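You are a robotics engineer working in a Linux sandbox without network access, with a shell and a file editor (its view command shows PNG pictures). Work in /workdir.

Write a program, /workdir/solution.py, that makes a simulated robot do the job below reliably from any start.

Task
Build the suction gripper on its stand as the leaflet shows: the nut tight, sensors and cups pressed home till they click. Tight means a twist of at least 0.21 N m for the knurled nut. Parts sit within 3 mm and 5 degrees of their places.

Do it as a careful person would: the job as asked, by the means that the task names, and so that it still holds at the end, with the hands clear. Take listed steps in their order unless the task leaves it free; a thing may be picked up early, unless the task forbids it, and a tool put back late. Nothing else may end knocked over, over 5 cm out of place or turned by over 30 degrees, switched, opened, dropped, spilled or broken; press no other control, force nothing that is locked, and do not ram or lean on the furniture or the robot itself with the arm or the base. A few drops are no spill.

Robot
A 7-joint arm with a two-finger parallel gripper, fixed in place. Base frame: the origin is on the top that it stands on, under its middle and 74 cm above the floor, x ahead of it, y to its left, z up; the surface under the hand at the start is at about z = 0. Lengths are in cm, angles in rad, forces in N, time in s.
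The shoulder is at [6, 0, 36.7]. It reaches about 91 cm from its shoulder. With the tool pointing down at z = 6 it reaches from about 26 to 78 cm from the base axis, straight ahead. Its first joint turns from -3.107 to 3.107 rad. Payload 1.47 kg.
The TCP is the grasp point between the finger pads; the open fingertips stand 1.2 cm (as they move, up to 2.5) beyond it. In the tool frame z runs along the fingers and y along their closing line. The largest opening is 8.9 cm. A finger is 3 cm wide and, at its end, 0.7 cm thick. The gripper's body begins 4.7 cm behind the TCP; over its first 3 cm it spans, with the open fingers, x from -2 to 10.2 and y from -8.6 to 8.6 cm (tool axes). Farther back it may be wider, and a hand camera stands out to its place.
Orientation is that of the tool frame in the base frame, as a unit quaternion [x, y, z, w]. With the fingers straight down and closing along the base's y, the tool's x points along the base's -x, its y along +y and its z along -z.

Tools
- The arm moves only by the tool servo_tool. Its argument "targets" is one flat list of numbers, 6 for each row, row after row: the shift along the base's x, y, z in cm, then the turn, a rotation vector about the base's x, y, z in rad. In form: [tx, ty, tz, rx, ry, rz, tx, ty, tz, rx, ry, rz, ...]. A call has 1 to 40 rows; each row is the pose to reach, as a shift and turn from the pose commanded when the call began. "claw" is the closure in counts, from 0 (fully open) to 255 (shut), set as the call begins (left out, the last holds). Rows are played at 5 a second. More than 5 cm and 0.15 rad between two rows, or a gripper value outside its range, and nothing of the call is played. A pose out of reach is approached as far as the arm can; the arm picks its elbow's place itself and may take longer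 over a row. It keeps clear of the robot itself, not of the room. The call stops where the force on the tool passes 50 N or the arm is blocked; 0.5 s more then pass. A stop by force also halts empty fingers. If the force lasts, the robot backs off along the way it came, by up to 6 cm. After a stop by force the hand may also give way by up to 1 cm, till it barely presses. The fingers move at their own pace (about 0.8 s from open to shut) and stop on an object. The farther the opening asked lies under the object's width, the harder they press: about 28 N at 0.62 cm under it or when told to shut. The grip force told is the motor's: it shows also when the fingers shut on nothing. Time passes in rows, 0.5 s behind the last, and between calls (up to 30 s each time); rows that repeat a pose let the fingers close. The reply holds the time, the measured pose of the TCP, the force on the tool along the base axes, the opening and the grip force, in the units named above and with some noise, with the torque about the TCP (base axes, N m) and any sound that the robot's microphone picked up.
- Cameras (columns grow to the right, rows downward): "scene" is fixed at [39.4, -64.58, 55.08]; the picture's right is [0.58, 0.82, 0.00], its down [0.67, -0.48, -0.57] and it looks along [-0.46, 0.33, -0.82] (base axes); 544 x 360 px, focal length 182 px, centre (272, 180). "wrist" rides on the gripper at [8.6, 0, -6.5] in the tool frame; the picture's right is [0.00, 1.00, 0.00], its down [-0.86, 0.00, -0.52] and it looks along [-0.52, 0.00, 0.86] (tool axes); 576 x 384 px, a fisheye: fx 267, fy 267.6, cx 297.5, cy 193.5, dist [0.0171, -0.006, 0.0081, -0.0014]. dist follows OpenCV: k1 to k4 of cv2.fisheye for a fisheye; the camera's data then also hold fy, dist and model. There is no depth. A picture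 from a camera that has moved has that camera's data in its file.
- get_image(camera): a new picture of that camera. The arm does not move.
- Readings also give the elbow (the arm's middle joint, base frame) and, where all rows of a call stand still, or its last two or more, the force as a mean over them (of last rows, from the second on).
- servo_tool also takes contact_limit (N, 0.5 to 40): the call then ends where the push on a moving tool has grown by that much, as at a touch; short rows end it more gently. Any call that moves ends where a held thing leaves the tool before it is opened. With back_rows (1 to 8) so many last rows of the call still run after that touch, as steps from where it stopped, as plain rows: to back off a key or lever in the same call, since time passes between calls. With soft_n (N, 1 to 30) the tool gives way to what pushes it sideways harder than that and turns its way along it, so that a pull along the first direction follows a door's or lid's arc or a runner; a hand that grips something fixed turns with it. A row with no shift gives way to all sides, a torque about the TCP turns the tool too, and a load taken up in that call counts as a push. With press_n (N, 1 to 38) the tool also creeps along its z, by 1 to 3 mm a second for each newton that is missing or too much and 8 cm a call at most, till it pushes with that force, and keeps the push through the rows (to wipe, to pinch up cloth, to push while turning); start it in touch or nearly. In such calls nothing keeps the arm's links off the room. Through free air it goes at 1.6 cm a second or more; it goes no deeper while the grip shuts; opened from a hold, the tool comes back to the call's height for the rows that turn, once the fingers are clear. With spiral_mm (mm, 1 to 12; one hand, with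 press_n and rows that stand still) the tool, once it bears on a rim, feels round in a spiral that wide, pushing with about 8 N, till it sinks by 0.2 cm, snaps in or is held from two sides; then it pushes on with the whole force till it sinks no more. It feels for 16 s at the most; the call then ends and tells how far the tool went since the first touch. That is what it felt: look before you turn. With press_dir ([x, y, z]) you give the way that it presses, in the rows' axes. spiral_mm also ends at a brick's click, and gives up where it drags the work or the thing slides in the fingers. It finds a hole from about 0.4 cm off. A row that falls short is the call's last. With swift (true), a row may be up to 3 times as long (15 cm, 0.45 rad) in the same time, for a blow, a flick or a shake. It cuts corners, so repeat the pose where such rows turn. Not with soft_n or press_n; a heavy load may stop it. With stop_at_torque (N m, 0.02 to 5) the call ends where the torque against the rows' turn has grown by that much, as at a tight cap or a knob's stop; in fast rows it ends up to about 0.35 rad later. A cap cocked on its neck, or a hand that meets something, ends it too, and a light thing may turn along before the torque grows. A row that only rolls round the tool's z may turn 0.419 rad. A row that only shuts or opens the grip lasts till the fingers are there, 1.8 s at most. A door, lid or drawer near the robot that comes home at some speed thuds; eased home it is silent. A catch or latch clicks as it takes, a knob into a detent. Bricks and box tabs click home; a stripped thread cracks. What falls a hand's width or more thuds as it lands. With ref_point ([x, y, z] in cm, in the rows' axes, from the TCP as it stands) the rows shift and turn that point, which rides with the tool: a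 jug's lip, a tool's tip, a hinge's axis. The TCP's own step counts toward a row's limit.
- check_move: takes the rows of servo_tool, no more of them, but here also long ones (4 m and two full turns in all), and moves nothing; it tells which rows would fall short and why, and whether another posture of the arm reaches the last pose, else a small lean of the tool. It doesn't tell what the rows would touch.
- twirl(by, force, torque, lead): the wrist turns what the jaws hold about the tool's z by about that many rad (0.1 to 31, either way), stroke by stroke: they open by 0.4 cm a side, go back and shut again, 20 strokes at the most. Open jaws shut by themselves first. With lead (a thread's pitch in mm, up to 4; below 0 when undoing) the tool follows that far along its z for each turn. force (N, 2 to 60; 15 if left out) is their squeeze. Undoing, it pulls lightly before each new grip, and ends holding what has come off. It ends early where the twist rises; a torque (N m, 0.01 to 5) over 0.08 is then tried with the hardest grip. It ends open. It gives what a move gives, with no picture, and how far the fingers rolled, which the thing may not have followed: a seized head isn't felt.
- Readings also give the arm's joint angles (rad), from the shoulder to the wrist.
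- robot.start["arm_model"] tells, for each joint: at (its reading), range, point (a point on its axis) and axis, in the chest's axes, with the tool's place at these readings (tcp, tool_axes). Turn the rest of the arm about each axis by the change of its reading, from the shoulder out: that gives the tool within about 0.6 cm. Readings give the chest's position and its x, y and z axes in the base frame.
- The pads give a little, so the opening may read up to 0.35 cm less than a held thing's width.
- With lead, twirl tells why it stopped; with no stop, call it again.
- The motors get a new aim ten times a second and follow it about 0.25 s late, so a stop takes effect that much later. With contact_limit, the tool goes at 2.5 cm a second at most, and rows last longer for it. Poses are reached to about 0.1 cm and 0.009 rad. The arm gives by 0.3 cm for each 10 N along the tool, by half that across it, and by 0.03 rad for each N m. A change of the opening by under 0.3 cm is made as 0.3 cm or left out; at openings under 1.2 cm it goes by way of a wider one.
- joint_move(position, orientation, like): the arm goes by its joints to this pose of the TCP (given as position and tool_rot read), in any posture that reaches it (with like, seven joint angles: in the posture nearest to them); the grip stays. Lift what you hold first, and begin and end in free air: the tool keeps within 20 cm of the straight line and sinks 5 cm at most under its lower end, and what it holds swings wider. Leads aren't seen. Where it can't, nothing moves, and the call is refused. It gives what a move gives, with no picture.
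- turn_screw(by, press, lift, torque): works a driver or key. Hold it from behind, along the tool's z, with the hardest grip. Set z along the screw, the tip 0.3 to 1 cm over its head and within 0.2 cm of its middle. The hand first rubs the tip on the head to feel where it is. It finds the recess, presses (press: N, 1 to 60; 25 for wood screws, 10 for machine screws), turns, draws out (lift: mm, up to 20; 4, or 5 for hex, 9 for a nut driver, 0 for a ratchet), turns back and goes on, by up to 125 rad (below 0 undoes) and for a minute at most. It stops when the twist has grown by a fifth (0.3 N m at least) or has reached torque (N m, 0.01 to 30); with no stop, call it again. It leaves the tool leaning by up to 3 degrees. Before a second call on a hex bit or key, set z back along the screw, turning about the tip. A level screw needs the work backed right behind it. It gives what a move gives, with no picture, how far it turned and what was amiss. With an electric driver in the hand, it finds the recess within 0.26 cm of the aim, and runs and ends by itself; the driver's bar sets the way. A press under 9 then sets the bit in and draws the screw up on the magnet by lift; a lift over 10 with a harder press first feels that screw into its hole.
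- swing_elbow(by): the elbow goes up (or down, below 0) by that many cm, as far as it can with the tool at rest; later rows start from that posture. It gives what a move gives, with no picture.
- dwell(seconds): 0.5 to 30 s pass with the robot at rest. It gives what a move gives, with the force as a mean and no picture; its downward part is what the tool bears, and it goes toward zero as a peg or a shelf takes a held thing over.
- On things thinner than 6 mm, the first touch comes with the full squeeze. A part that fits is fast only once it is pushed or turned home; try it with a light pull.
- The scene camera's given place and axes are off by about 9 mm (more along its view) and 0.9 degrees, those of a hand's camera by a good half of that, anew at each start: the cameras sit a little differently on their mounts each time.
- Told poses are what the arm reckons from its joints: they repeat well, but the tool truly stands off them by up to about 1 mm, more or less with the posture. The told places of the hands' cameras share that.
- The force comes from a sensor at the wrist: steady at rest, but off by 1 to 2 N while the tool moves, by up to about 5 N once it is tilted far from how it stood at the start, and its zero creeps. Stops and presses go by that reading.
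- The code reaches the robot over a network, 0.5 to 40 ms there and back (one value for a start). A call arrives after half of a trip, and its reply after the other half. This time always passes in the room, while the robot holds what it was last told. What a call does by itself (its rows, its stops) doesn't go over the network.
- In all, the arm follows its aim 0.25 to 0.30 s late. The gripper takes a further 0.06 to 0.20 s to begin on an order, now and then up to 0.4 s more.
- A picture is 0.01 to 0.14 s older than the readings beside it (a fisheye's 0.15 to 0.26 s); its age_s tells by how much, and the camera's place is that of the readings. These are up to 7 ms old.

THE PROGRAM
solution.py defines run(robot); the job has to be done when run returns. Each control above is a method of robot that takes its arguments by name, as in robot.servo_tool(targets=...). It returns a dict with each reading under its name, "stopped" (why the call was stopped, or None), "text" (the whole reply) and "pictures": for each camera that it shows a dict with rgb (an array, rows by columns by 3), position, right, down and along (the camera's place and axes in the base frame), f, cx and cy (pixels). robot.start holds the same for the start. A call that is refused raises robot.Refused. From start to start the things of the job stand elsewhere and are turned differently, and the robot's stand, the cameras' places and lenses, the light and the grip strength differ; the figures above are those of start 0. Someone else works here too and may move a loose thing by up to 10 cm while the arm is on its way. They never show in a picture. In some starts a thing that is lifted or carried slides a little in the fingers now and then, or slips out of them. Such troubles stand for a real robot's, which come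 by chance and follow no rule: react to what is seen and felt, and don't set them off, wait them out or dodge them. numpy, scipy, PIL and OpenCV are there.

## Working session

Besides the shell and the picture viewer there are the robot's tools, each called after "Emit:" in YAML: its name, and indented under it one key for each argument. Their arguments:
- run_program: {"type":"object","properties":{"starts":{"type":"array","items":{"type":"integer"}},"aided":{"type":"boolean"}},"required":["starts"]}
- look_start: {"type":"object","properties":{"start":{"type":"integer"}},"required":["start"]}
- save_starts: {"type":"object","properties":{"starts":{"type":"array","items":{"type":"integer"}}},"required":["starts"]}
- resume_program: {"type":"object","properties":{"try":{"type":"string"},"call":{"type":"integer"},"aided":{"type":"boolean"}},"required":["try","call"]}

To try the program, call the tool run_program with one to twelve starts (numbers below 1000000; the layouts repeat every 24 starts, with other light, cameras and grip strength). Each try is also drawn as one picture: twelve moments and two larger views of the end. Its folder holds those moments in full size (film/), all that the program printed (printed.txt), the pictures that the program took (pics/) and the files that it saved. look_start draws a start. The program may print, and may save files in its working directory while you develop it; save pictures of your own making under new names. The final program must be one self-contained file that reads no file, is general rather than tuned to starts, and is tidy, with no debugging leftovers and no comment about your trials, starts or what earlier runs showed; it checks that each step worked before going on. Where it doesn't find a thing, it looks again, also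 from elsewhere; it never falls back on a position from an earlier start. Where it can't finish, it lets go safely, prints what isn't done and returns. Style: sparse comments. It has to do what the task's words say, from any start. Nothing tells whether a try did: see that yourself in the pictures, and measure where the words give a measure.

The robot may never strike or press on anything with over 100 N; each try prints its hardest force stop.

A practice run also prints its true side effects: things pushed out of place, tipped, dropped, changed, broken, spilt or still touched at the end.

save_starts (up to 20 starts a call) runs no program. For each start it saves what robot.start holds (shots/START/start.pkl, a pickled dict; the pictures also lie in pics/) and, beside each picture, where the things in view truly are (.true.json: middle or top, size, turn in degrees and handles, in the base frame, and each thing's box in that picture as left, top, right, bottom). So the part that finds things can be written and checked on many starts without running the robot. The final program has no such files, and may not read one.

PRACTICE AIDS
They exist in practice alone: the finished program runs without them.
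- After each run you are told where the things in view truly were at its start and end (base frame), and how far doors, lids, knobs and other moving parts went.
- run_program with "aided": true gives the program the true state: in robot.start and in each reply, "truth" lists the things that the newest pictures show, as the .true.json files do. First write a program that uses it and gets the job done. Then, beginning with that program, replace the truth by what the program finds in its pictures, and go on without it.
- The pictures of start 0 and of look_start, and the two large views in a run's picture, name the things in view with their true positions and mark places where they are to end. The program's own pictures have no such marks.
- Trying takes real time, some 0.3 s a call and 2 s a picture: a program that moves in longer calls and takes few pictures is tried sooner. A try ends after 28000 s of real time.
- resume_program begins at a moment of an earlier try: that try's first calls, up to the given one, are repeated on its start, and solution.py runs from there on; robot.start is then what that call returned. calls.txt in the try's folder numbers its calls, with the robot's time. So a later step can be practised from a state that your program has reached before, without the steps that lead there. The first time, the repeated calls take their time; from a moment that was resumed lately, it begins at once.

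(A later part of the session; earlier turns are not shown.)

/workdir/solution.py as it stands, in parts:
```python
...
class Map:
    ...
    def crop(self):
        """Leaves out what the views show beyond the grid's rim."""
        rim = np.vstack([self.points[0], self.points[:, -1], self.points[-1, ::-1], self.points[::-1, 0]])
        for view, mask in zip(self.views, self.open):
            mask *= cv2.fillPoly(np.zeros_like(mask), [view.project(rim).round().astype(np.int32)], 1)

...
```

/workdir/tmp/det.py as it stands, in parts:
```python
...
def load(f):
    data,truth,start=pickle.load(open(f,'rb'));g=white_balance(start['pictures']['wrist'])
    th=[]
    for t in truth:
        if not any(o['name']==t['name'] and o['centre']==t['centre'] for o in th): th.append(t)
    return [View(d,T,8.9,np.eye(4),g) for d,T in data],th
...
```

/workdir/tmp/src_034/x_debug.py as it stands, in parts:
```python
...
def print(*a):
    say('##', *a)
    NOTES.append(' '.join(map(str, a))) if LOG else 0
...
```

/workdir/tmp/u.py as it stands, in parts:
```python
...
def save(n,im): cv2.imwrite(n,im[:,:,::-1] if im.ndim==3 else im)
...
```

View /workdir/tmp/m84.png

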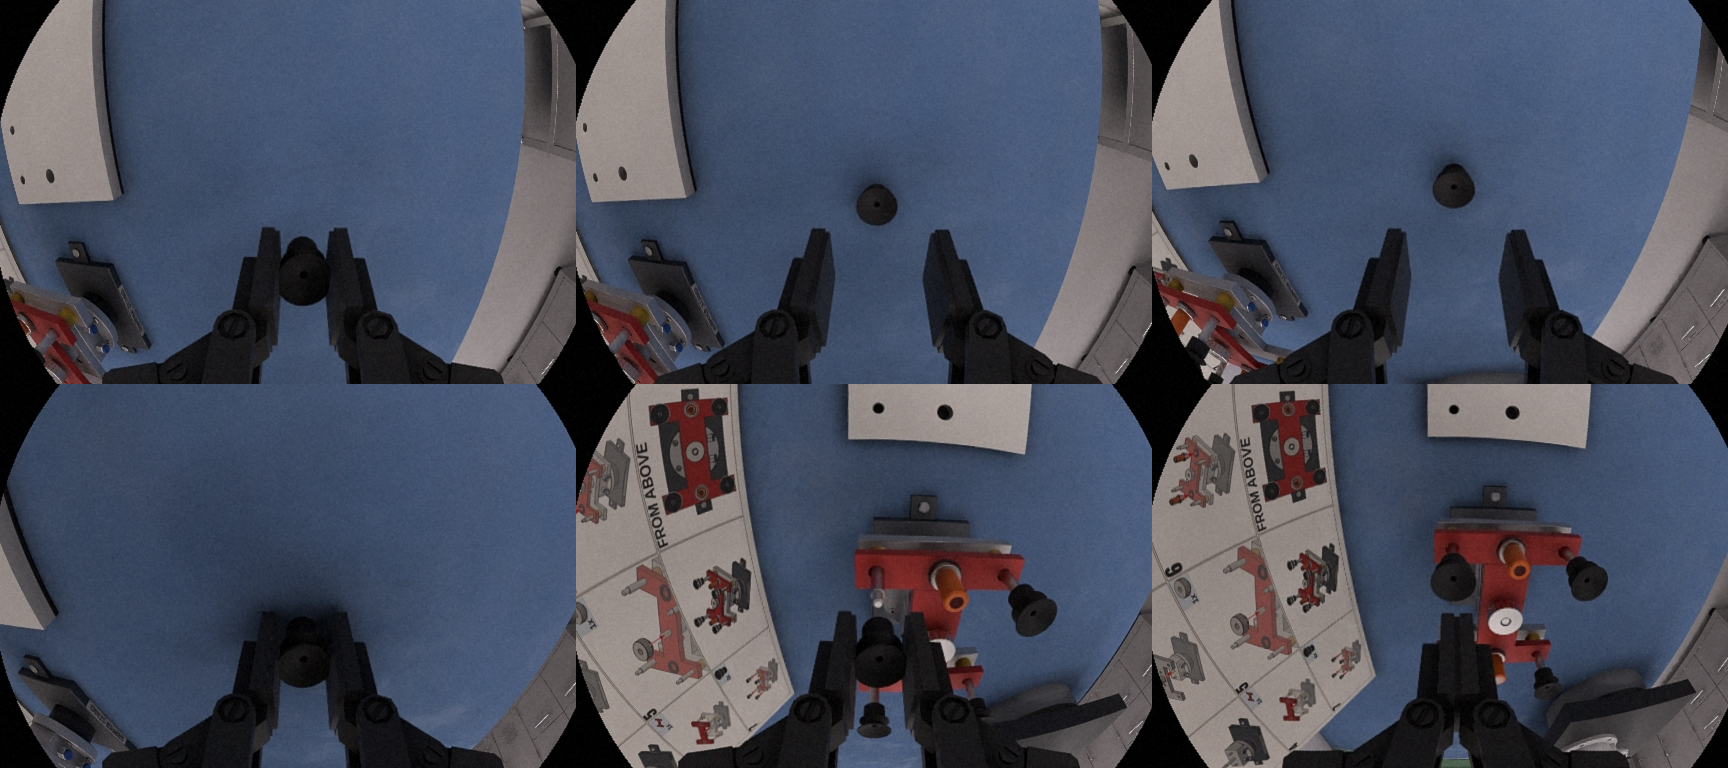

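Emit:
run_program:
  starts: [70,71,72,73,74,75,76,77,78,79,80,81]
  aided: false

```text
start 70: the program ran to its end; ended at 738 s after 404 calls; force stops 0; side effects: none; picture: runs/040_start70/film.png
truly, at the start (base frame, cm): carrier frame middle [20.2, 20.5, 1.2], turned 117.0 degrees; guide frame middle [0.3, 36.8, 0.5], turned -41.0 degrees; cup stem middle [44.9, 36.9, 3.2], turned -12.0 degrees; cup stem middle [31.1, 18.1, 3.2], turned -25.0 degrees; cup stem middle [38.5, 15.7, 3.2], turned -27.0 degrees; cup stem middle [71.6, 24.7, 3.2], turned -17.0 degrees; suction cup middle [33.5, 12.6, 1.1], turned -45.0 degrees; suction cup middle [63.5, 10.5, 1.1], turned 20.0 degrees; suction cup middle [68.7, 16.2, 1.1], turned 21.0 degrees; suction cup middle [53.2, 30.0, 2.7], turned 149.0 degrees; board sensor middle [30.6, 36.8, 2.0], turned -8.0 degrees; board sensor middle [61.2, 49.3, 2.0], turned 178.0 degrees; knurled nut middle [51.0, 35.5, 0.8], turned -136.0 degrees; leaflet middle [32.5, 53.1, 13.3], turned 1.0 degrees
truly, at the end (base frame, cm): carrier frame middle [33.0, 26.5, 7.4], turned -1.0 degrees; guide frame middle [33.0, 26.4, 9.1], turned 179.0 degrees; cup stem middle [27.6, 30.8, 9.4], turned -56.0 degrees; cup stem middle [27.5, 22.4, 9.4], turned -58.0 degrees; cup stem middle [38.5, 22.2, 9.4], turned -53.0 degrees; suction cup middle [27.5, 22.4, 12.9], turned -70.0 degrees; suction cup middle [38.5, 22.2, 12.9], turned 10.0 degrees; suction cup middle [38.6, 30.6, 12.9], turned 21.0 degrees; suction cup middle [27.6, 30.8, 12.9], turned 117.0 degrees; board sensor middle [27.5, 26.6, 10.4], turned -58.0 degrees; board sensor middle [38.5, 26.3, 10.4], turned 92.0 degrees; knurled nut middle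 [33.0, 26.5, 10.1], turned -85.0 degrees; leaflet middle [32.5, 53.1, 13.3], turned 1.0 degrees; parts holder middle [56.0, 25.5, 0.8], turned 0.0 degrees
The gripper is built.

start 71: the program ran to its end; ended at 871 s after 507 calls; force stops 0; side effects: none; picture: runs/040_start71/film.png
truly, at the start (base frame, cm): carrier frame middle [26.0, 20.0, 1.2], turned -177.0 degrees; guide frame middle [6.2, 40.5, 0.5], turned 10.0 degrees; cup stem middle [30.2, 40.3, 3.2], turned -112.0 degrees; cup stem middle [49.0, 12.0, 3.2], turned 163.0 degrees; cup stem middle [78.5, 16.6, 3.2], turned -85.0 degrees; cup stem middle [65.0, 17.2, 3.2], turned -57.0 degrees; suction cup middle [77.1, 36.4, 1.1], turned -39.0 degrees; suction cup middle [57.2, 37.0, 2.7], turned 5.0 degrees; suction cup middle [38.3, 32.7, 2.1], turned 137.0 degrees; suction cup middle [51.3, 39.8, 1.1], turned 118.0 degrees; board sensor middle [78.3, 42.7, 2.0], turned -179.0 degrees; board sensor middle [57.4, 43.7, 2.0], turned -101.0 degrees; knurled nut middle [49.5, 18.3, 0.8], turned -78.0 degrees; parts holder middle [65.2, 32.4, 0.8], turned -4.0 degrees; leaflet middle [43.0, 57.4, 13.3], turned 0.0 degrees
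truly, at the end (base frame, cm): carrier frame middle [43.0, 31.5, 7.4], turned -179.0 degrees; guide frame middle [43.0, 31.5, 9.1], turned 1.0 degrees; cup stem middle [37.6, 27.2, 9.4], turned -170.0 degrees; cup stem middle [37.5, 35.6, 9.4], turned 146.0 degrees; cup stem middle [48.5, 35.8, 9.4], turned -99.0 degrees; cup stem middle [48.6, 27.4, 9.4], turned -76.0 degrees; suction cup middle [48.5, 35.8, 12.9], turned -35.0 degrees; suction cup middle [37.6, 27.2, 12.9], turned -31.0 degrees; suction cup middle [37.5, 35.6, 12.9], turned 150.0 degrees; suction cup middle [48.6, 27.4, 12.9], turned 77.0 degrees; board sensor middle [48.5, 31.6, 10.4], turned 149.0 degrees; board sensor middle [37.5, 31.4, 10.4], turned -142.0 degrees; knurled nut middle [43.0, 31.5, 10.1], turned -142.0 degrees; leaflet middle [43.0, 57.4, 13.3], turned 0.0 degrees; parts holder middle [65.2, 32.4, 0.8], turned -4.0 degrees
the guide slipped out; trying again
a cup has moved; trying again
The gripper is built.

start 72: the program ran to its end; ended at 780 s after 421 calls; force stops 0; side effects: none; picture: runs/040_start72/film.png
truly, at the start (base frame, cm): carrier frame middle [33.7, -17.4, 1.2], turned -179.0 degrees; guide frame middle [31.1, 0.1, 0.5], turned -91.0 degrees; cup stem middle [22.8, -36.9, 3.2], turned 55.0 degrees; cup stem middle [41.7, -29.8, 3.2], turned 34.0 degrees; cup stem middle [10.6, -54.4, 3.2], turned 148.0 degrees; cup stem middle [52.4, -56.1, 3.2], turned -155.0 degrees; suction cup middle [37.9, -35.9, 1.1], turned 86.0 degrees; suction cup middle [42.3, -43.4, 1.1], turned -71.0 degrees; suction cup middle [31.4, -64.4, 2.7], turned -83.0 degrees; suction cup middle [43.9, -54.7, 1.1], turned -116.0 degrees; board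 sensor middle [16.4, -66.1, 2.0], turned 152.0 degrees; board sensor middle [36.6, -40.2, 2.0], turned -101.0 degrees; knurled nut middle [29.7, -51.5, 2.4], turned -164.0 degrees; parts holder middle [30.7, -55.1, 0.8], turned -88.0 degrees
truly, at the end (base frame, cm): carrier frame middle [31.5, -33.0, 7.4], turned 90.0 degrees; guide frame middle [31.5, -33.0, 9.1], turned 90.0 degrees; cup stem middle [27.4, -27.5, 9.4], turned 14.0 degrees; cup stem middle [35.8, -27.6, 9.4], turned -17.0 degrees; cup stem middle [27.3, -38.5, 9.4], turned 142.0 degrees; suction cup middle [27.3, -38.5, 12.9], turned -9.0 degrees; suction cup middle [27.4, -27.5, 12.9], turned -96.0 degrees; suction cup middle [35.7, -38.6, 12.9], turned -104.0 degrees; suction cup middle [35.8, -27.6, 12.9], turned -165.0 degrees; board sensor middle [31.4, -38.5, 10.4], turned 143.0 degrees; board sensor middle [31.5, -27.5, 10.4], turned -138.0 degrees; knurled nut middle [31.5, -33.0, 10.1], turned 139.0 degrees; leaflet middle [56.9, -30.8, 13.3], turned -90.0 degrees; parts holder middle [30.7, -55.1, 0.8], turned -88.0 degrees
The gripper is built.

start 73: the program ran to its end; ended at 934 s after 524 calls; force stops 0; side effects: none; picture: runs/040_start73/film.png
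truly, at the start (base frame, cm): carrier frame middle [25.1, 26.7, 1.2], turned 2.0 degrees; guide frame middle [28.9, 8.9, 0.5], turned -73.0 degrees; cup stem middle [35.2, 25.9, 3.2], turned 136.0 degrees; cup stem middle [82.3, 33.3, 3.2], turned 176.0 degrees; cup stem middle [70.7, 3.3, 3.2], turned 3.0 degrees; cup stem middle [57.2, 32.0, 3.2], turned 72.0 degrees; suction cup middle [52.5, 16.0, 1.1], turned -113.0 degrees; suction cup middle [47.3, 28.2, 1.1], turned 69.0 degrees; suction cup middle [85.6, 15.1, 1.1], turned -150.0 degrees; suction cup middle [72.4, 9.6, 1.1], turned -177.0 degrees; board sensor middle [41.1, 29.5, 2.0], turned -15.0 degrees; board sensor middle [65.1, 32.1, 2.0], turned 17.0 degrees; knurled nut middle [46.1, 13.5, 0.8], turned 77.0 degrees; parts holder middle [66.7, 18.2, 0.8], turned 3.0 degrees
truly, at the end (base frame, cm): carrier frame middle [48.0, 21.5, 7.4], turned -1.0 degrees; guide frame middle [47.9, 21.4, 9.1], turned 179.0 degrees; cup stem middle [42.5, 17.4, 9.4], turned 95.0 degrees; cup stem middle [53.5, 17.2, 9.4], turned 3.0 degrees; cup stem middle [42.5, 25.8, 9.4], turned 38.0 degrees; suction cup middle [42.5, 17.4, 12.9], turned -85.0 degrees; suction cup middle [53.5, 17.2, 12.9], turned 101.0 degrees; suction cup middle [53.5, 25.6, 12.9], turned -162.0 degrees; suction cup middle [42.5, 25.8, 12.9], turned -95.0 degrees; board sensor middle [42.4, 21.5, 10.4], turned -55.0 degrees; board sensor middle [53.4, 21.4, 10.4], turned -12.0 degrees; knurled nut middle [48.0, 21.5, 10.1], turned -66.0 degrees; leaflet middle [48.0, 47.4, 13.3], turned 0.0 degrees; parts holder middle [66.7, 18.2, 0.8], turned 3.0 degrees
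the grip on the cup failed; trying again
The gripper is built.

start 74: the program ran to its end; ended at 816 s after 463 calls; force stops 0; side effects: none; picture: runs/040_start74/film.png
truly, at the start (base frame, cm): carrier frame middle [19.2, 20.9, 1.2], turned -108.0 degrees; guide frame middle [1.9, 28.2, 0.5], turned 20.0 degrees; cup stem middle [73.5, 43.9, 3.2], turned -141.0 degrees; cup stem middle [22.2, 34.2, 3.2], turned -26.0 degrees; cup stem middle [47.7, 21.0, 3.2], turned 144.0 degrees; cup stem middle [62.8, 9.5, 3.2], turned 50.0 degrees; suction cup middle [35.8, 34.4, 1.1], turned 66.0 degrees; suction cup middle [58.2, 13.0, 1.1], turned -1.0 degrees; suction cup middle [53.2, 39.0, 1.1], turned 112.0 degrees; suction cup middle [65.7, 28.0, 2.7], turned 3.0 degrees; board sensor middle [70.0, 8.5, 2.0], turned 108.0 degrees; board sensor middle [37.9, 39.1, 2.0], turned -10.0 degrees; knurled nut middle [45.9, 14.2, 0.8], turned -133.0 degrees; leaflet middle [38.0, 52.4, 13.3], turned 0.0 degrees
truly, at the end (base frame, cm): carrier frame middle [38.0, 26.5, 7.4], turned 180.0 degrees; guide frame middle [38.0, 26.5, 9.1], turned -1.0 degrees; cup stem middle [43.6, 30.7, 9.4], turned -174.0 degrees; cup stem middle [32.5, 22.3, 9.4], turned -92.0 degrees; cup stem middle [32.6, 30.7, 9.4], turned 118.0 degrees; cup stem middle [43.5, 22.3, 9.4], turned 38.0 degrees; suction cup middle [43.6, 30.7, 12.9], turned 2.0 degrees; suction cup middle [32.6, 30.7, 12.9], turned -15.0 degrees; suction cup middle [32.5, 22.3, 12.9], turned 178.0 degrees; suction cup middle [43.5, 22.3, 12.9], turned -23.0 degrees; board sensor middle [43.5, 26.4, 10.4], turned 101.0 degrees; board sensor middle [32.5, 26.6, 10.4], turned -47.0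 degrees; knurled nut middle [38.0, 26.5, 10.1], turned -152.0 degrees; leaflet middle [38.0, 52.4, 13.3], turned 0.0 degrees; parts holder middle [64.2, 27.1, 0.8], turned 0.0 degrees
The gripper is built.

start 75: the program ran to its end; ended at 843 s after 478 calls; force stops 0; side effects: none; picture: runs/040_start75/film.png
truly, at the start (base frame, cm): carrier frame middle [19.0, 22.0, 1.2], turned -60.0 degrees; guide frame middle [6.9, 39.1, 0.5], turned 5.0 degrees; cup stem middle [34.7, 38.6, 3.2], turned -133.0 degrees; cup stem middle [53.6, 42.1, 3.2], turned 38.0 degrees; cup stem middle [34.2, 44.3, 3.2], turned -80.0 degrees; cup stem middle [39.4, 20.4, 3.2], turned 112.0 degrees; suction cup middle [67.9, 19.5, 1.1], turned -153.0 degrees; suction cup middle [33.9, 15.9, 1.1], turned 138.0 degrees; suction cup middle [41.1, 27.4, 1.1], turned 102.0 degrees; suction cup middle [48.8, 44.8, 1.1], turned -89.0 degrees; board sensor middle [22.2, 35.5, 2.0], turned 55.0 degrees; board sensor middle [40.3, 44.5, 2.0], turned 77.0 degrees; knurled nut middle [61.1, 44.8, 0.8], turned 101.0 degrees; parts holder middle [56.0, 30.5, 0.8], turned 0.0 degrees
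truly, at the end (base frame, cm): carrier frame middle [33.0, 31.5, 7.4], turned 0.0 degrees; guide frame middle [32.9, 31.5, 9.1], turned 0.0 degrees; cup stem middle [27.5, 27.3, 9.4], turned 115.0 degrees; cup stem middle [38.5, 27.3, 9.4], turned 81.0 degrees; suction cup middle [38.5, 35.7, 12.9], turned -172.0 degrees; suction cup middle [27.5, 27.3, 12.9], turned 108.0 degrees; suction cup middle [38.5, 27.3, 12.9], turned -166.0 degrees; suction cup middle [27.5, 35.7, 12.9], turned -1.0 degrees; board sensor middle [38.4, 31.5, 10.4], turned -10.0 degrees; board sensor middle [27.4, 31.6, 10.4], turned 115.0 degrees; knurled nut middle [33.0, 31.5, 10.1], turned 35.0 degrees; leaflet middle [33.0, 57.4, 13.3], turned 0.0 degrees; parts holder middle [56.0, 30.5, 0.8], turned 0.0 degrees
the way to the guide is blocked; trying again
the sensor slipped out; trying again
The gripper is built.

start 76: the program ran to its end; ended at 841 s after 472 calls; force stops 0; side effects: none; picture: runs/040_start76/film.png
truly, at the start (base frame, cm): carrier frame middle [28.8, 26.2, 1.2], turned -59.0 degrees; guide frame middle [7.9, 26.6, 0.5], turned 18.0 degrees; cup stem middle [76.7, 32.4, 3.2], turned -65.0 degrees; cup stem middle [69.6, -1.3, 3.2], turned -118.0 degrees; cup stem middle [70.3, 3.5, 3.2], turned 102.0 degrees; cup stem middle [45.9, 30.3, 3.2], turned 168.0 degrees; suction cup middle [50.5, 15.9, 1.1], turned 79.0 degrees; suction cup middle [46.2, 8.6, 1.1], turned 53.0 degrees; suction cup middle [80.8, 23.0, 1.1], turned 67.0 degrees; suction cup middle [65.4, 9.0, 1.1], turned 83.0 degrees; board sensor middle [60.9, 33.1, 2.0], turned -4.0 degrees; board sensor middle [70.5, 34.1, 2.0], turned -153.0 degrees; knurled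 nut middle [66.3, 16.0, 2.4], turned 11.0 degrees; leaflet middle [50.6, 47.6, 13.3], turned 0.0 degrees; parts holder middle [68.8, 19.9, 0.8], turned -1.0 degrees
truly, at the end (base frame, cm): carrier frame middle [48.0, 21.5, 7.4], turned -180.0 degrees; guide frame middle [48.0, 21.5, 9.1], turned -180.0 degrees; cup stem middle [53.5, 17.3, 9.4], turned -117.0 degrees; cup stem middle [42.5, 25.7, 9.4], turned 99.0 degrees; cup stem middle [42.5, 17.3, 9.4], turned 130.0 degrees; suction cup middle [42.5, 25.7, 12.9], turned -14.0 degrees; suction cup middle [42.5, 17.3, 12.9], turned 56.0 degrees; suction cup middle [53.5, 25.7, 12.9], turned 65.0 degrees; suction cup middle [53.5, 17.3, 12.9], turned 14.0 degrees; board sensor middle [42.5, 21.5, 10.4], turned -35.0 degrees; board sensor middle [53.5, 21.5, 10.4], turned 180.0 degrees; knurled nut middle [48.0, 21.5, 10.1], turned -37.0 degrees; leaflet middle [50.6, 47.6, 13.3], turned 0.0 degrees; parts holder middle [68.8, 19.9, 0.8], turned -1.0 degrees
The gripper is built.

start 77: the program ran to its end; ended at 823 s after 480 calls; force stops 0; side effects: none; picture: runs/040_start77/film.png
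truly, at the start (base frame, cm): carrier frame middle [33.6, 10.1, 1.2], turned 127.0 degrees; guide frame middle [20.4, 29.6, 0.5], turned 92.0 degrees; cup stem middle [52.3, 8.1, 3.2], turned -95.0 degrees; cup stem middle [72.1, 44.6, 3.2], turned 73.0 degrees; cup stem middle [72.6, 14.3, 3.2], turned -70.0 degrees; cup stem middle [49.3, 16.2, 3.2], turned -74.0 degrees; suction cup middle [68.0, 34.9, 1.1], turned -96.0 degrees; suction cup middle [42.5, 36.1, 1.1], turned 167.0 degrees; suction cup middle [50.0, 30.4, 1.1], turned 90.0 degrees; suction cup middle [57.9, 11.6, 1.1], turned 96.0 degrees; board sensor middle [62.3, 12.4, 2.0], turned 126.0 degrees; board sensor middle [58.9, -1.5, 2.0], turned 45.0 degrees; knurled nut middle [77.2, 14.4, 0.8], turned 123.0 degrees; parts holder middle [66.0, 25.5, 0.8], turned 0.0 degrees; leaflet middle [39.1, 50.7, 13.3], turned -1.0 degrees
truly, at the end (base frame, cm): carrier frame middle [43.0, 26.5, 7.4], turned 179.0 degrees; guide frame middle [43.0, 26.6, 9.1], turned -1.0 degrees; cup stem middle [37.6, 30.8, 9.4], turned -105.0 degrees; cup stem middle [48.5, 22.2, 9.4], turned -82.0 degrees; cup stem middle [37.5, 22.4, 9.4], turned -96.0 degrees; suction cup middle [48.6, 30.7, 12.9], turned 173.0 degrees; suction cup middle [37.5, 22.4, 12.9], turned 167.0 degrees; suction cup middle [48.5, 22.2, 12.9], turned 70.0 degrees; suction cup middle [37.6, 30.8, 12.9], turned 82.0 degrees; board sensor middle [37.5, 26.6, 10.4], turned 114.0 degrees; board sensor middle [48.5, 26.5, 10.4], turned 46.0 degrees; knurled nut middle [43.0, 26.5, 10.1], turned 78.0 degrees; leaflet middle [39.1, 50.7, 13.3], turned -1.0 degrees; parts holder middle [66.0, 25.5, 0.8], turned 0.0 degrees
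the guide slipped out; trying again
The gripper is built.

start 78: the program ran to its end; ended at 890 s after 484 calls; force stops 0; side effects: none; picture: runs/040_start78/film.png
truly, at the start (base frame, cm): carrier frame middle [20.2, 16.6, 1.2], turned -2.0 degrees; cup stem middle [45.8, 34.1, 3.2], turned -59.0 degrees; cup stem middle [45.4, 9.2, 3.2], turned 71.0 degrees; cup stem middle [68.9, 8.2, 3.2], turned 125.0 degrees; cup stem middle [78.4, 29.1, 3.2], turned -125.0 degrees; suction cup middle [63.2, 10.6, 1.1], turned -12.0 degrees; suction cup middle [54.0, 15.0, 1.1], turned -60.0 degrees; suction cup middle [43.4, 22.3, 2.1], turned -7.0 degrees; suction cup middle [41.5, 17.1, 1.1], turned 88.0 degrees; board sensor middle [58.0, 44.3, 2.0], turned -131.0 degrees; board sensor middle [45.0, 28.7, 2.0], turned 116.0 degrees; knurled nut middle [65.7, 22.9, 2.4], turned -170.0 degrees; parts holder middle [61.0, 25.5, 0.8], turned 0.0 degrees; leaflet middle [30.6, 48.0, 13.3], turned -2.0 degrees
truly, at the end (base frame, cm): carrier frame middle [38.0, 26.5, 7.4], turned -1.0 degrees; guide frame middle [37.9, 26.5, 9.1], turned -1.0 degrees; cup stem middle [32.6, 30.8, 9.4], turned -100.0 degrees; cup stem middle [32.4, 22.4, 9.4], turned 57.0 degrees; cup stem middle [43.4, 22.3, 9.4], turned 119.0 degrees; suction cup middle [32.6, 30.8, 12.9], turned -23.0 degrees; suction cup middle [32.4, 22.4, 12.9], turned -137.0 degrees; suction cup middle [43.4, 22.3, 12.9], turned 8.0 degrees; suction cup middle [43.6, 30.6, 12.9], turned 63.0 degrees; board sensor middle [32.4, 26.6, 10.4], turned -171.0 degrees; board sensor middle [43.4, 26.4, 10.4], turned 80.0 degrees; knurled nut middle [38.0, 26.5, 10.1], turned 138.0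 degrees; leaflet middle [30.6, 48.0, 13.3], turned -2.0 degrees; parts holder middle [61.0, 25.5, 0.8], turned 0.0 degrees
The gripper is built.

start 79: the program ran to its end; ended at 1062 s after 630 calls; force stops 0; side effects: none; picture: runs/040_start79/film.png
truly, at the start (base frame, cm): carrier frame middle [31.2, 9.8, 1.2], turned 57.0 degrees; guide frame middle [22.6, -6.0, 0.5], turned 44.0 degrees; cup stem middle [55.0, 19.8, 3.2], turned 66.0 degrees; cup stem middle [41.4, 36.1, 3.2], turned -37.0 degrees; cup stem middle [59.0, 59.9, 3.2], turned -33.0 degrees; cup stem middle [70.9, 24.0, 3.2], turned 116.0 degrees; suction cup middle [45.7, 16.2, 1.1], turned -155.0 degrees; suction cup middle [39.7, 17.2, 1.1], turned -159.0 degrees; suction cup middle [35.6, 33.1, 1.1], turned -145.0 degrees; suction cup middle [72.3, 45.6, 1.1], turned 95.0 degrees; board sensor middle [29.8, 21.9, 2.0], turned -46.0 degrees; board sensor middle [55.6, 26.8, 2.0], turned 93.0 degrees; knurled nut middle [63.5, 32.8, 0.8], turned 99.0 degrees
truly, at the end (base frame, cm): carrier frame middle [40.0, 28.0, 7.4], turned 45.0 degrees; guide frame middle [39.9, 27.9, 9.1], turned 45.0 degrees; cup stem middle [39.0, 21.1, 9.4], turned 83.0 degrees; cup stem middle [33.1, 27.1, 9.4], turned -34.0 degrees; cup stem middle [46.8, 28.8, 9.4], turned 141.0 degrees; suction cup middle [39.0, 21.1, 12.9], turned -129.0 degrees; suction cup middle [33.1, 27.1, 12.9], turned -170.0 degrees; suction cup middle [40.9, 34.8, 12.9], turned 79.0 degrees; suction cup middle [46.8, 28.8, 12.9], turned -14.0 degrees; board sensor middle [43.8, 31.8, 10.4], turned -41.0 degrees; board sensor middle [36.0, 24.0, 10.4], turned 106.0 degrees; knurled nut middle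 [39.9, 27.9, 10.1], turned 90.0 degrees; leaflet middle [20.9, 43.4, 13.3], turned 40.0 degrees; parts holder middle [56.9, 43.5, 0.8], turned 45.0 degrees
the cup slipped out; trying again
the stem slipped out; trying again
the grip on the nut failed; trying again
the cup slipped out; trying again
the cup is not where it was; trying again
The gripper is built.

start 80: the program ran to its end; ended at 959 s after 534 calls; force stops 0; side effects: none; picture: runs/040_start80/film.png
truly, at the start (base frame, cm): carrier frame middle [30.4, 21.4, 1.2], turned 24.0 degrees; guide frame middle [10.3, 33.8, 0.5], turned -101.0 degrees; cup stem middle [43.1, 3.7, 3.2], turned -172.0 degrees; cup stem middle [51.1, 0.5, 3.2], turned -85.0 degrees; cup stem middle [55.0, 27.0, 3.2], turned -133.0 degrees; suction cup middle [58.0, 12.0, 1.1], turned 90.0 degrees; suction cup middle [49.1, 25.1, 1.1], turned -103.0 degrees; suction cup middle [71.0, 27.6, 1.1], turned -58.0 degrees; board sensor middle [77.0, 29.0, 2.0], turned 65.0 degrees; board sensor middle [48.0, 6.6, 2.0], turned 42.0 degrees; knurled nut middle [44.5, 26.8, 0.8], turned 75.0 degrees
truly, at the end (base frame, cm): carrier frame middle [48.0, 16.5, 7.4], turned 0.0 degrees; guide frame middle [48.1, 16.5, 9.1], turned 180.0 degrees; cup stem middle [42.6, 12.3, 9.4], turned -178.0 degrees; cup stem middle [53.6, 12.3, 9.4], turned -85.0 degrees; suction cup middle [53.6, 20.7, 12.9], turned -79.0 degrees; suction cup middle [42.6, 12.3, 12.9], turned 78.0 degrees; suction cup middle [42.6, 20.7, 12.9], turned -119.0 degrees; suction cup middle [53.6, 12.3, 12.9], turned 148.0 degrees; board sensor middle [53.6, 16.4, 10.4], turned 48.0 degrees; board sensor middle [42.6, 16.5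, 10.4], turned 38.0 degrees; knurled nut middle [48.0, 16.5, 10.1], turned 67.0 degrees; leaflet middle [50.4, 42.5, 13.3], turned -1.0 degrees; parts holder middle [72.1, 15.5, 0.8], turned -4.0 degrees
the nut slipped out; trying again
the cup is not where it was; trying again
The gripper is built.

start 81: the program ran to its end; ended at 926 s after 518 calls; force stops 0; side effects: none; picture: runs/040_start81/film.png
truly, at the start (base frame, cm): carrier frame middle [13.3, 30.3, 1.2], turned 3.0 degrees; guide frame middle [-7.3, 28.5, 0.5], turned 31.0 degrees; cup stem middle [33.5, 34.9, 3.2], turned -99.0 degrees; cup stem middle [26.7, 37.6, 3.2], turned 49.0 degrees; cup stem middle [37.2, 20.4, 3.2], turned 57.0 degrees; cup stem middle [41.7, 32.0, 3.2], turned 140.0 degrees; suction cup middle [50.6, 11.7, 1.1], turned 148.0 degrees; suction cup middle [43.0, 25.8, 1.1], turned -141.0 degrees; suction cup middle [41.4, 12.4, 1.1], turned -76.0 degrees; suction cup middle [70.8, 33.4, 1.1], turned -78.0 degrees; board sensor middle [62.4, 13.4, 2.0], turned 152.0 degrees; board sensor middle [58.7, 41.7, 2.0], turned -99.0 degrees; knurled nut middle [63.5, 29.8, 2.4], turned -13.0 degrees; parts holder middle [56.0, 25.5, 0.8], turned 0.0 degrees
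truly, at the end (base frame, cm): carrier frame middle [33.0, 26.5, 7.4], turned 0.0 degrees; guide frame middle [33.0, 26.6, 9.1], turned -1.0 degrees; cup stem middle [27.5, 22.4, 9.4], turned -148.0 degrees; cup stem middle [27.6, 30.8, 9.4], turned 10.0 degrees; cup stem middle [38.5, 22.3, 9.4], turned 24.0 degrees; cup stem middle [38.6, 30.7, 9.4], turned 96.0 degrees; suction cup middle [27.6, 30.8, 12.9], turned 121.0 degrees; suction cup middle [38.5, 22.3, 12.9], turned -172.0 degrees; suction cup middle [27.5, 22.4, 12.9], turned -100.0 degrees; suction cup middle [38.6, 30.7, 12.9], turned -105.0 degrees; board sensor middle [38.5, 26.5, 10.4], turned 144.0 degrees; board sensor middle [27.5, 26.6, 10.4], turned -104.0 degrees; knurled nut middle [33.0, 26.5, 10.1], turned -66.0 degrees; leaflet middle [34.2, 52.5, 13.3], turned 1.0 degrees; parts holder middle [56.0, 25.5, 0.8], turned 0.0 degrees
the way to the guide is blocked; trying again
The gripper is built.
```

```bash
cd /workdir; python3 - <<'E'
from PIL import Image
M=Image.new('RGB',(4*450,3*300))
for i,s in enumerate(range(70,82)):
    im=Image.open(f'runs/040_start{s}/film.png').convert('RGB').crop((660,600,1260,1000)).resize((450,300))
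    M.paste(im,((i%4)*450,(i//4)*300))
M.save('tmp/m040.png')
E
head -c 1500 runs/040_start75/calls.txt; echo; cat runs/040_start75/printed.txt; grep -c . runs/040_start75/calls.txt; sed -n 1010,1265p solution.py
```

```text
1 0.0 s get_image
2 5.0 s servo_tool
3 6.1 s servo_tool
4 6.1 s get_image
5 10.0 s servo_tool
6 11.1 s servo_tool
7 11.1 s get_image
8 12.9 s servo_tool
9 14.1 s servo_tool
10 14.1 s get_image
11 16.3 s servo_tool
12 17.4 s servo_tool
13 17.4 s get_image
14 20.3 s servo_tool
15 21.4 s servo_tool
16 21.4 s get_image
17 24.4 s servo_tool
18 25.6 s servo_tool
19 25.6 s get_image
20 27.6 s servo_tool
21 28.7 s servo_tool
22 28.7 s get_image
23 30.5 s servo_tool
24 31.7 s servo_tool
25 31.7 s get_image
26 33.5 s servo_tool
27 34.7 s servo_tool
28 34.7 s get_image
29 36.9 s servo_tool
30 38.0 s servo_tool
31 38.0 s get_image
32 52.8 s servo_tool
33 55.0 s servo_tool
34 56.2 s servo_tool
35 56.2 s get_image
36 59.8 s servo_tool
37 60.8 s servo_tool
38 61.9 s servo_tool
39 61.9 s get_image
40 63.5 s servo_tool
41 64.6 s servo_tool
42 67.3 s servo_tool
43 68.7 s servo_tool
44 68.7 s get_image
45 69.8 s servo_tool
46 73.0 s servo_tool
47 73.9 s servo_tool
48 75.1 s servo_tool
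49 76.8 s servo_tool
50 76.8 s get_image
51 79.0 s servo_tool
52 80.7 s servo_tool
53 81.8 s servo_tool
54 81.8 s get_image
55 85.4 s servo_tool
56 86.4 s servo_tool
57 87.5 s servo_tool
58 87.5 s get_image
59 89.2 s servo_tool
60 90.1 s servo_tool
61 95.1 s servo_tool
62 96.0 s swing_elbow
63 97.2 s servo_tool
64 97.2 s get_image
65 98.2 s servo_tool
66 101.4 s servo_tool
67 102.5 s servo_tool
68 103.6 s servo_tool
69 105.6 s servo_tool
70 105.6 s get_image
71 107.5 s servo_tool
72 108.7 s servo_tool
73 113.6 s s
the way to the guide is blocked; trying again
the sensor slipped out; trying again
The gripper is built.
478
                points, lower = apply(body.T, body.shape.skin), Z * (body.kind in FRAMES)
                gap = hand.gap(points - 0.3 * lower, gap if load is None else load.gap(points - 0.5 * lower, gap))
            if len(links) and body is not self.plinth:
                gap = min(body.gap(links, LINK_RADIUS + gap), links[:, 2].min()) - LINK_RADIUS
        return gap


# ---------------------------------------------------------------- the arm

SHOULDER = np.array([6, 0, 36.7])
CAMERA = np.array([8.6, 0, -6.5])
OPEN = 8.89
CRUISE = 7.0
HIGH_CRUISE = 16.0


class Mishap(Exception):
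    """A step did not go as planned; where is the place to look at first."""

    def __init__(self, text, where=None):
        super().__init__(text)
        self.where = where


def pitched(at, turn, pitch=0.0):
    """The tool pointing down with its camera toward the heading turn, then swung toward that side by pitch."""
    return pose(at, turn * Z) @ pose(turn=-pitch * Y) @ pose(turn=np.pi * X)


def azimuth(point):
    return heading(point[:3] - SHOULDER)


def drawn_in(tool):
    """A pose high up and near the base, on the same side of it."""
    turn = azimuth(tool[:, 3])
    return pitched(SHOULDER + (36 * np.cos(turn), 36 * np.sin(turn), -7), turn)


def apart(A, B):
    return np.linalg.norm((A - B)[:3, 3]) + 10 * np.linalg.norm(turn_between(A, B))


class Chain:
    """The arm's kinematics, with the elbow kept up."""

    def __init__(self, start):
        model, axes = start['arm_model'], np.array(start['chest axes'])
        chest = from_axes(start['chest position'], axes[0], axes[2])
        self.at, self.range = np.array(model['at']), np.array(model['range'])
        self.points, self.axes = apply(chest, model['point']), unit(np.array(model['axis']) @ chest[:3, :3].T)
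        self.home = chest @ from_axes(model['tcp'], model['tool_axes'][0], model['tool_axes'][2])
        self.barred = []

    def forward(self, q):
        T, points, axes = np.eye(4), [], []
        for point, axis, turn in zip(self.points, self.axes, q - self.at):
            points.append(apply(T, point))
            axes.append(T[:3, :3] @ axis)
            step = pose(turn=turn * axis)
            step[:3, 3] = point - step[:3, :3] @ point
            T = T @ step
        return T @ self.home, np.array(points), np.array(axes)

    def links(self, q):
        """Points along the forearm and the wrist."""
        tool, points, _ = self.forward(q)
        return np.vstack([np.linspace(points[3], points[4], 5), apply(tool, -24 * Z)])

    def inverse(self, goal, seed=None):
        """Joint angles for a pose, or None where it is out of easy reach or like one that the hand could not get to."""
        wrist = apply(goal, -24.7 * Z)
        if not 14 < np.linalg.norm(wrist - SHOULDER) < 72 or any(apart(goal, T) < 3 for T in self.barred):
            return None
        if seed is None:
            a = azimuth(wrist)
            roll = wrap(a - heading(goal[:3, 0]))
            found = [self.inverse(goal, [a, 0.3, 0, 1.9, 0, bend, roll]) for bend in (0.9, -0.5)]
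            return min((q for q in found if q is not None), key=lambda q: abs(q[4]), default=None)
        q, free = np.array(seed, float), [0, 1, 3, 4, 5, 6]
        for _ in range(25):
            tool, points, axes = self.forward(q)
            error = np.r_[goal[:3, 3] - tool[:3, 3], 30 * cv2.Rodrigues(goal[:3, :3] @ tool[:3, :3].T)[0].ravel()]
            if np.linalg.norm(error) < 0.1:
                q[6] = wrap(q[6])
                inside = (q > self.range[:, 0]).all() and (q < self.range[:, 1]).all()
                easy = abs(q[6]) < 2.6 and abs(q[4]) < 2.0 and np.linalg.norm(points[4] - SHOULDER) < 63.8
                return q if inside and easy else None
            J = np.vstack([np.cross(axes, tool[:3, 3] - points).T, 30 * axes.T])[:, free]
            step = np.linalg.solve(J.T @ J + 2 * np.eye(6), J.T @ error)
            q[free] += step * min(1, 0.5 / abs(step).max())
        return None


class Arm:
    """Moves the hand and keeps track of what it holds."""

    def __init__(self, robot, world):
        self.robot, self.world, self.chain = robot, world, Chain(robot.start)
        self.mount, self.gains = np.eye(4), white_balance(robot.start['pictures']['wrist'])
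        self.held = self.hold = None
        self.clicks, self.cruise = 0, CRUISE
        self.note(robot.start)

    def note(self, reply):
        self.tool = pose(reply['position'], Rotation.from_quat(reply['tool_rot']).as_rotvec())
        self.width, self.q = reply['width'], np.array(reply['joint angles'])
        self.force, self.stopped = np.array(reply['ft_force']), reply['stopped']
        self.clicks += any(line.startswith('heard') and ('snap' in line or 'click' in line)
                           for line in reply['text'].splitlines())
        if self.held:
            self.held.T = self.tool @ self.hold
            if self.width < 0.4 or 'left the tool' in (self.stopped or ''):
                part, self.held = self.held, None
                raise Mishap(f'the {part.kind} slipped out', part.centre)

    def look(self):
        return View(self.robot.get_image(camera='wrist')['pictures']['wrist'], self.tool, self.width, self.mount,
                    self.gains)

    def shift(self, by, turn=(0, 0, 0), step=3.0, rest=0, **options):
        count = int(np.ceil(max(np.linalg.norm(by) / step, np.linalg.norm(turn) / 0.12, 1)))
        count = min(count, 40 - rest)
        rows = np.outer(np.minimum(np.arange(1, count + rest + 1) / count, 1), np.r_[by, turn])
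        self.note(self.robot.servo_tool(targets=rows.ravel().tolist(), **options))

    def line(self, goal, **options):
        self.shift(goal[:3, 3] - self.tool[:3, 3], turn_between(self.tool, goal), **options)

    def off(self, goal):
        return apart(self.tool, goal)

    def set_width(self, width):
        self.shift(0 * Z, claw=int(np.clip(round((OPEN - width) / OPEN * 255), 0, 255)))

    def gap(self, tool, q=None, width=None):
        load = self.held and Body(self.held.kind, tool @ self.hold)
        links = () if q is None else self.chain.links(q)
        return self.world.clearance(tool, width or self.width, links, load, [self.held])

    def lowest(self, tool):
        points = hand_shape(round(self.width, 1)).skin
        if self.held:
            points = np.vstack([points, apply(self.hold, self.held.shape.skin)])
        return apply(tool, points)[:, 2].min()

    def raised(self, tool, q, level):
        """The pose lifted till its lowest point is at a level, and moved toward easy reach where need be."""
        rise = level - self.lowest(tool)
        if rise < 0.2:
            return tool, q
        out = (tool[:3, 3] - SHOULDER) * (1, 1, 0)
        for slide in (0, 3, 6, 10):
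            T = shifted(tool, rise * Z + unit(out) * slide * np.sign(45 - np.linalg.norm(out)))
            for found in (self.chain.inverse(T, seed) for seed in (q, None)):
                if found is not None:
                    return T, found
        return tool, q

    def route(self, goal, q):
        """The lowest clear way up, across by the joints, and down: its two corners and their joint angles, or None."""
        routes = []
        for level in (0, 9, 12, 16, 20, 25, 30)[4 * (self.cruise > CRUISE):]:
            (a, qa), (b, qb) = self.raised(self.tool, self.q, level), self.raised(goal, q, level)
            count = int(abs(qb - qa) @ (30, 30, 20, 20, 10, 10, 5)) + 2
            gaps = [self.gap(shifted(T, f * (U - T)[:3, 3])) + 1 for T, U in ((self.tool, a), (goal, b))
                    for f in (0.25, 0.5, 0.75) if T is not U]
            for between in np.linspace(qa, qb, count)[1:-1]:
                T = self.chain.forward(between)[0]
                gaps.append(min(self.gap(T, between), self.lowest(T) - self.cruise + 2.5))
                if gaps[-1] < 0.3:
                    break
            routes.append((min(gaps, default=2.5), a, b, qa, qb))
            if routes[-1][0] > 1.5:
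                break
        gap, *corners = max(routes, key=lambda r: r[0])
        return corners if gap >= 0.3 else None

    def travel(self, goal, detour=True):
        q = self.chain.inverse(goal)
        if q is None:
            raise Mishap('a place is out of reach')
        route = self.route(goal, q)
        if detour and not route:
            for T in (self.tool, goal):
                self.travel(drawn_in(T), False)
            route = self.route(goal, q)
        if not route:
            self.chain.barred.append(goal)
            raise Mishap('there is no clear way')
        a, b, qa, qb = route
        if self.off(a) > 0.3:
            self.line(a)
        self.swing(qa, qb)
        if self.off(b) < 2 or self.change_posture(goal, q):
            self.line(goal, rest=2)
        if self.off(goal) > 0.6:
            self.chain.barred.append(goal)
            raise Mishap('the arm did not get there')

    def swing(self, start, q):
        """Leads the tool along the path that an even turning of the joints would give it."""
        def path(count):
            return [self.chain.forward(between)[0] for between in np.linspace(start, q, count + 1)]

        poses = path(20)
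        pace = max(max(np.linalg.norm((A - B)[:3, 3]) / 3.8, np.linalg.norm(turn_between(A, B)) / 0.125)
                   for A, B in zip(poses, poses[1:]))
        poses = path(int(20 * pace) + 1)[1:]
        for leg in (poses[k:k + 22] for k in range(0, len(poses), 22)):
            rows = [np.r_[(T - self.tool)[:3, 3], turn_between(self.tool, T)] for T in leg]
            self.note(self.robot.servo_tool(targets=np.ravel(rows).tolist()))
            if 'force' in (self.stopped or ''):
                raise Mishap('the hand has met something', self.tool[:3, 3])
            if self.off(leg[-1]) > 1.2:
                return
        elbow, wanted = (self.chain.forward(angles)[1][3] for angles in (self.q, q))
        if np.linalg.norm(elbow - wanted) > 5:
            self.note(self.robot.swing_elbow(by=10))

    def change_posture(self, goal, q):
        """Lets the arm find its own way to a place high above the goal; tells whether it did."""
        self.line(self.raised(self.tool, self.q, 28)[0])
        nearer = shifted(self.tool, 8 * Z - 8 * unit((self.tool[:3, 3] - SHOULDER) * (1, 1, 0)))
        if self.lowest(self.tool) < 22 and self.gap(nearer) > 1.5:
            self.line(nearer)
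        goal, q = self.raised(goal, q, 28)
        try:
            if min(self.lowest(self.tool), self.lowest(goal)) > 20:
                self.note(self.robot.joint_move(position=goal[:3, 3].tolist(), like=q.tolist(),
                                                orientation=Rotation.from_matrix(goal[:3, :3]).as_quat().tolist()))
        except self.robot.Refused:
            return False
        return self.off(goal) < 2

    def creep(self, goal, limit=4.0, step=0.5):
        """Goes straight to a pose till it is held up twice at one place; tells how far short of it the hand ends."""
        short = np.inf
        for _ in range(5):
            self.line(goal, step=step, contact_limit=limit)
            before, short = short, np.linalg.norm(goal[:3, 3] - self.tool[:3, 3])
            if not self.stopped or self.off(goal) < 0.35 or short > before - 0.12:
                break
        return short

    def look_at(self, point, distance, turn=0.0, pitches=(0.35, 0.0, 0.7)):
        """A list of one picture of a point, from that far and turned about as asked; empty where it can't."""
        ray = np.array([-np.sin(0.35), 0, np.cos(0.35)])
        for back, aside, pitch in itertools.product((0, 5), (0, 0.7, -0.7, 1.4, -1.4, 2.2, -2.2), pitches):
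            T = pitched(point, azimuth(point) + turn + aside, pitch) @ pose(-CAMERA - (distance + back) * ray)
            q = self.chain.inverse(T)
            if q is not None and q[3] < 3 and self.gap(T, q) > 2 and self.lowest(T) > self.cruise:
                try:
                    self.travel(T)
                    return [self.look()]
                except Mishap as mishap:
```

View /workdir/tmp/m040.png

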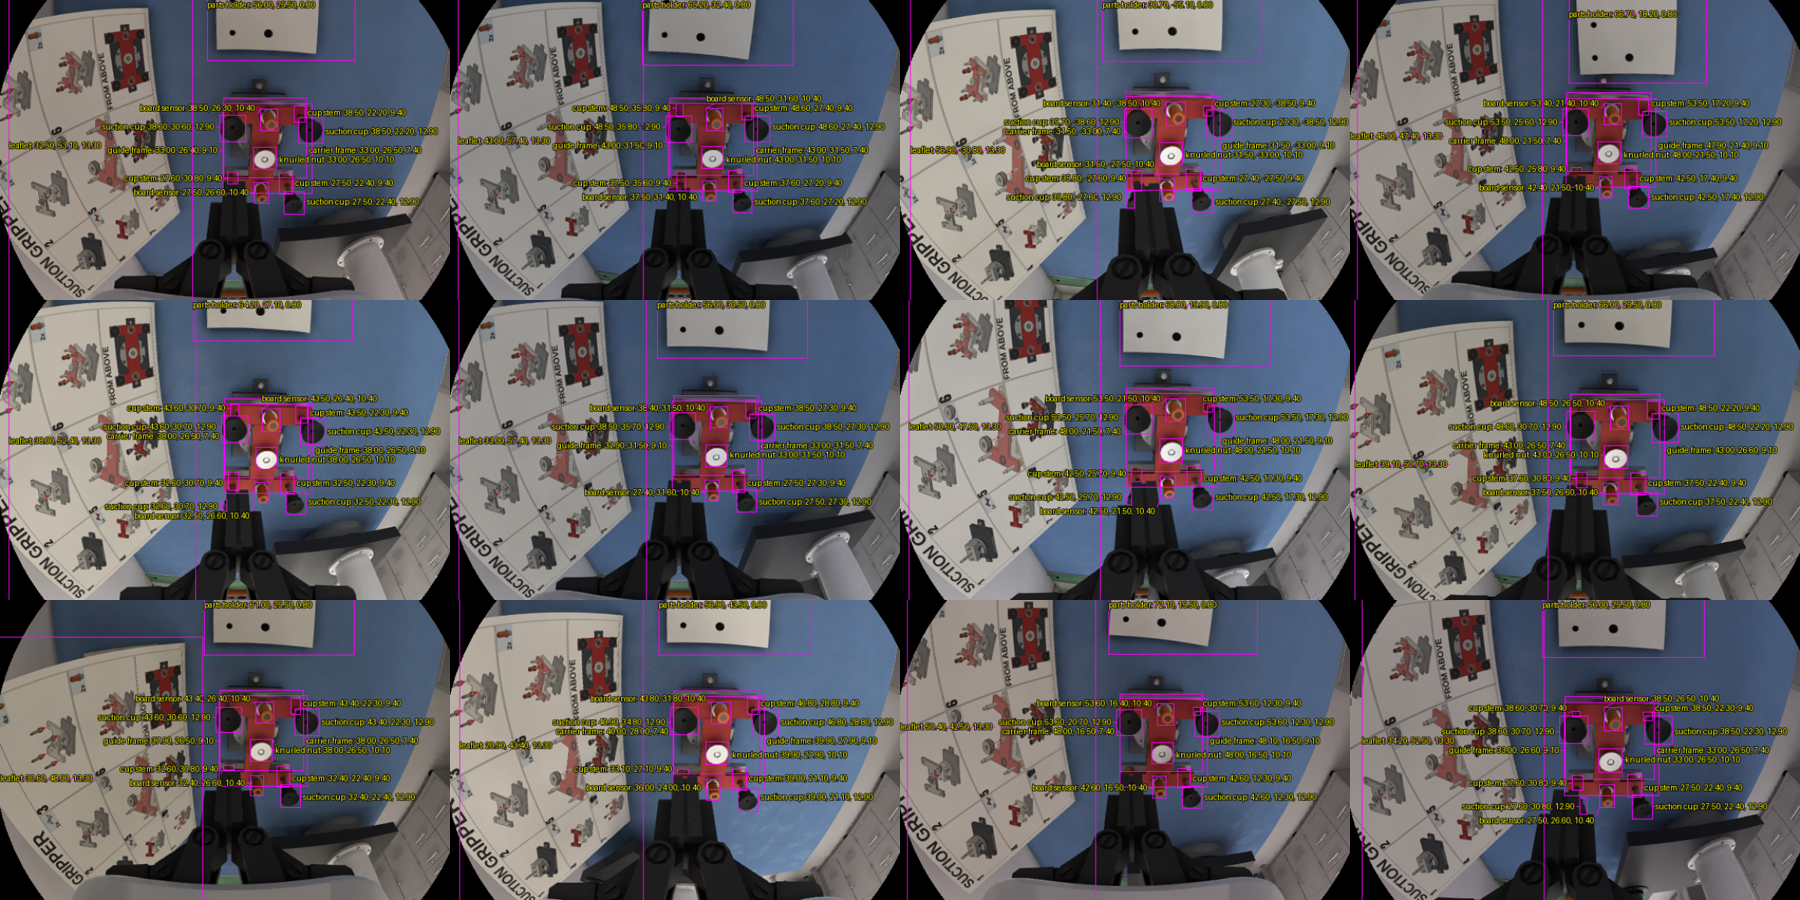

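```bash
cd /workdir; python3 - <<'E'
import glob,json,numpy as np
from PIL import Image
sel=[]
for s,g in ((75,(6.9,39.1)),(81,(-7.3,28.5))):
    fs=sorted(glob.glob(f'runs/040_start{s}/pics/*wrist.json'))
    for f in fs:
        d=json.load(open(f))
        p=np.array(d['position']);a=np.array(d['along'])
        hit=p-a*p[2]/a[2]
        if np.linalg.norm(hit[:2]-g)<14:
            print(s,f[-14:],np.round(p,1),np.round(a,2),np.round(hit[:2],1))
E
```

```text
75 234_wrist.json [15.2 40.  16.3] [-0.51 -0.04 -0.86] [ 5.5 39.1]
75 243_wrist.json [15.1 43.9 26.3] [-0.45 -0.25 -0.86] [ 1.3 36.3]
75 246_wrist.json [ 4.5 48.6 26.3] [ 0.12 -0.5  -0.86] [ 8.1 33.2]
75 249_wrist.json [-2.9 39.6 26.2] [ 0.52 -0.02 -0.86] [13. 39.]
75 261_wrist.json [18.8 35.9 16.3] [-0.51 -0.06 -0.86] [ 9.  34.8]
75 465_wrist.json [35.7 35.9 27. ] [-0.52  0.   -0.86] [19.5 35.9]
81 018_wrist.json [-7.6 39.1 30.1] [ 0.17 -0.49 -0.86] [-1.7 21.9]
81 239_wrist.json [-7.2 28.2 22.3] [ 0.18  0.06 -0.98] [-3.1 29.5]
81 240_wrist.json [-7.2 28.2 22.3] [ 0.18  0.06 -0.98] [-3.1 29.5]
81 245_wrist.json [-20.8  39.7  16.4] [ 0.26 -0.44 -0.86] [-15.7  31.3]
81 258_wrist.json [-7.2 28.2 28. ] [ 0.19 -0.   -0.98] [-1.9 28.1]
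81 261_wrist.json [ 2.2 26.6 26.3] [-0.16  0.03 -0.99] [-2.  27.3]
81 264_wrist.json [-7.3 28.2 28. ] [ 0.18  0.08 -0.98] [-2.2 30.4]
81 277_wrist.json [-16.6  41.1  16.3] [ 0.26 -0.45 -0.85] [-11.7  32.5]
```

```bash
cd /workdir; python3 - <<'E'
from PIL import Image
fs=['75/pics/234','75/pics/243','75/pics/261','81/pics/245','81/pics/261','81/pics/277']
ims=[Image.open(f'runs/040_start{f}_wrist.png').convert('RGB') for f in fs]
w,h=ims[0].size
M=Image.new('RGB',(3*w,2*h))
for i,im in enumerate(ims): M.paste(im,((i%3)*w,(i//3)*h))
M.resize((1440,640)).save('tmp/mblk.png')
E
ls runs/040_start81/pics | grep png | sed -n 45,62p | tr '\n' ' '; sed -n 205,230p runs/040_start75/calls.txt | tr '\n' ';'
```

```text
232_wrist.png 235_wrist.png 239_wrist.png 240_wrist.png 245_wrist.png 258_wrist.png 261_wrist.png 264_wrist.png 269_wrist.png 272_wrist.png 277_wrist.png 293_wrist.png 299_wrist.png 302_wrist.png 306_wrist.png 312_wrist.png 321_wrist.png 327_wrist.png 205 301.5 s servo_tool;206 302.8 s servo_tool;207 304.2 s servo_tool;208 305.6 s servo_tool;209 306.7 s servo_tool;210 306.7 s get_image;211 309.5 s servo_tool;212 310.7 s servo_tool;213 310.7 s get_image;214 313.5 s servo_tool;215 314.6 s servo_tool;216 314.6 s get_image;217 320.4 s servo_tool;218 322.0 s servo_tool;219 323.2 s servo_tool;220 323.2 s get_image;221 328.0 s servo_tool;222 329.1 s servo_tool;223 329.1 s get_image;224 330.6 s servo_tool;225 335.1 s servo_tool;226 336.3 s servo_tool;227 336.3 s get_image;228 339.9 s servo_tool;229 340.9 s servo_tool;230 342.0 s servo_tool;
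```

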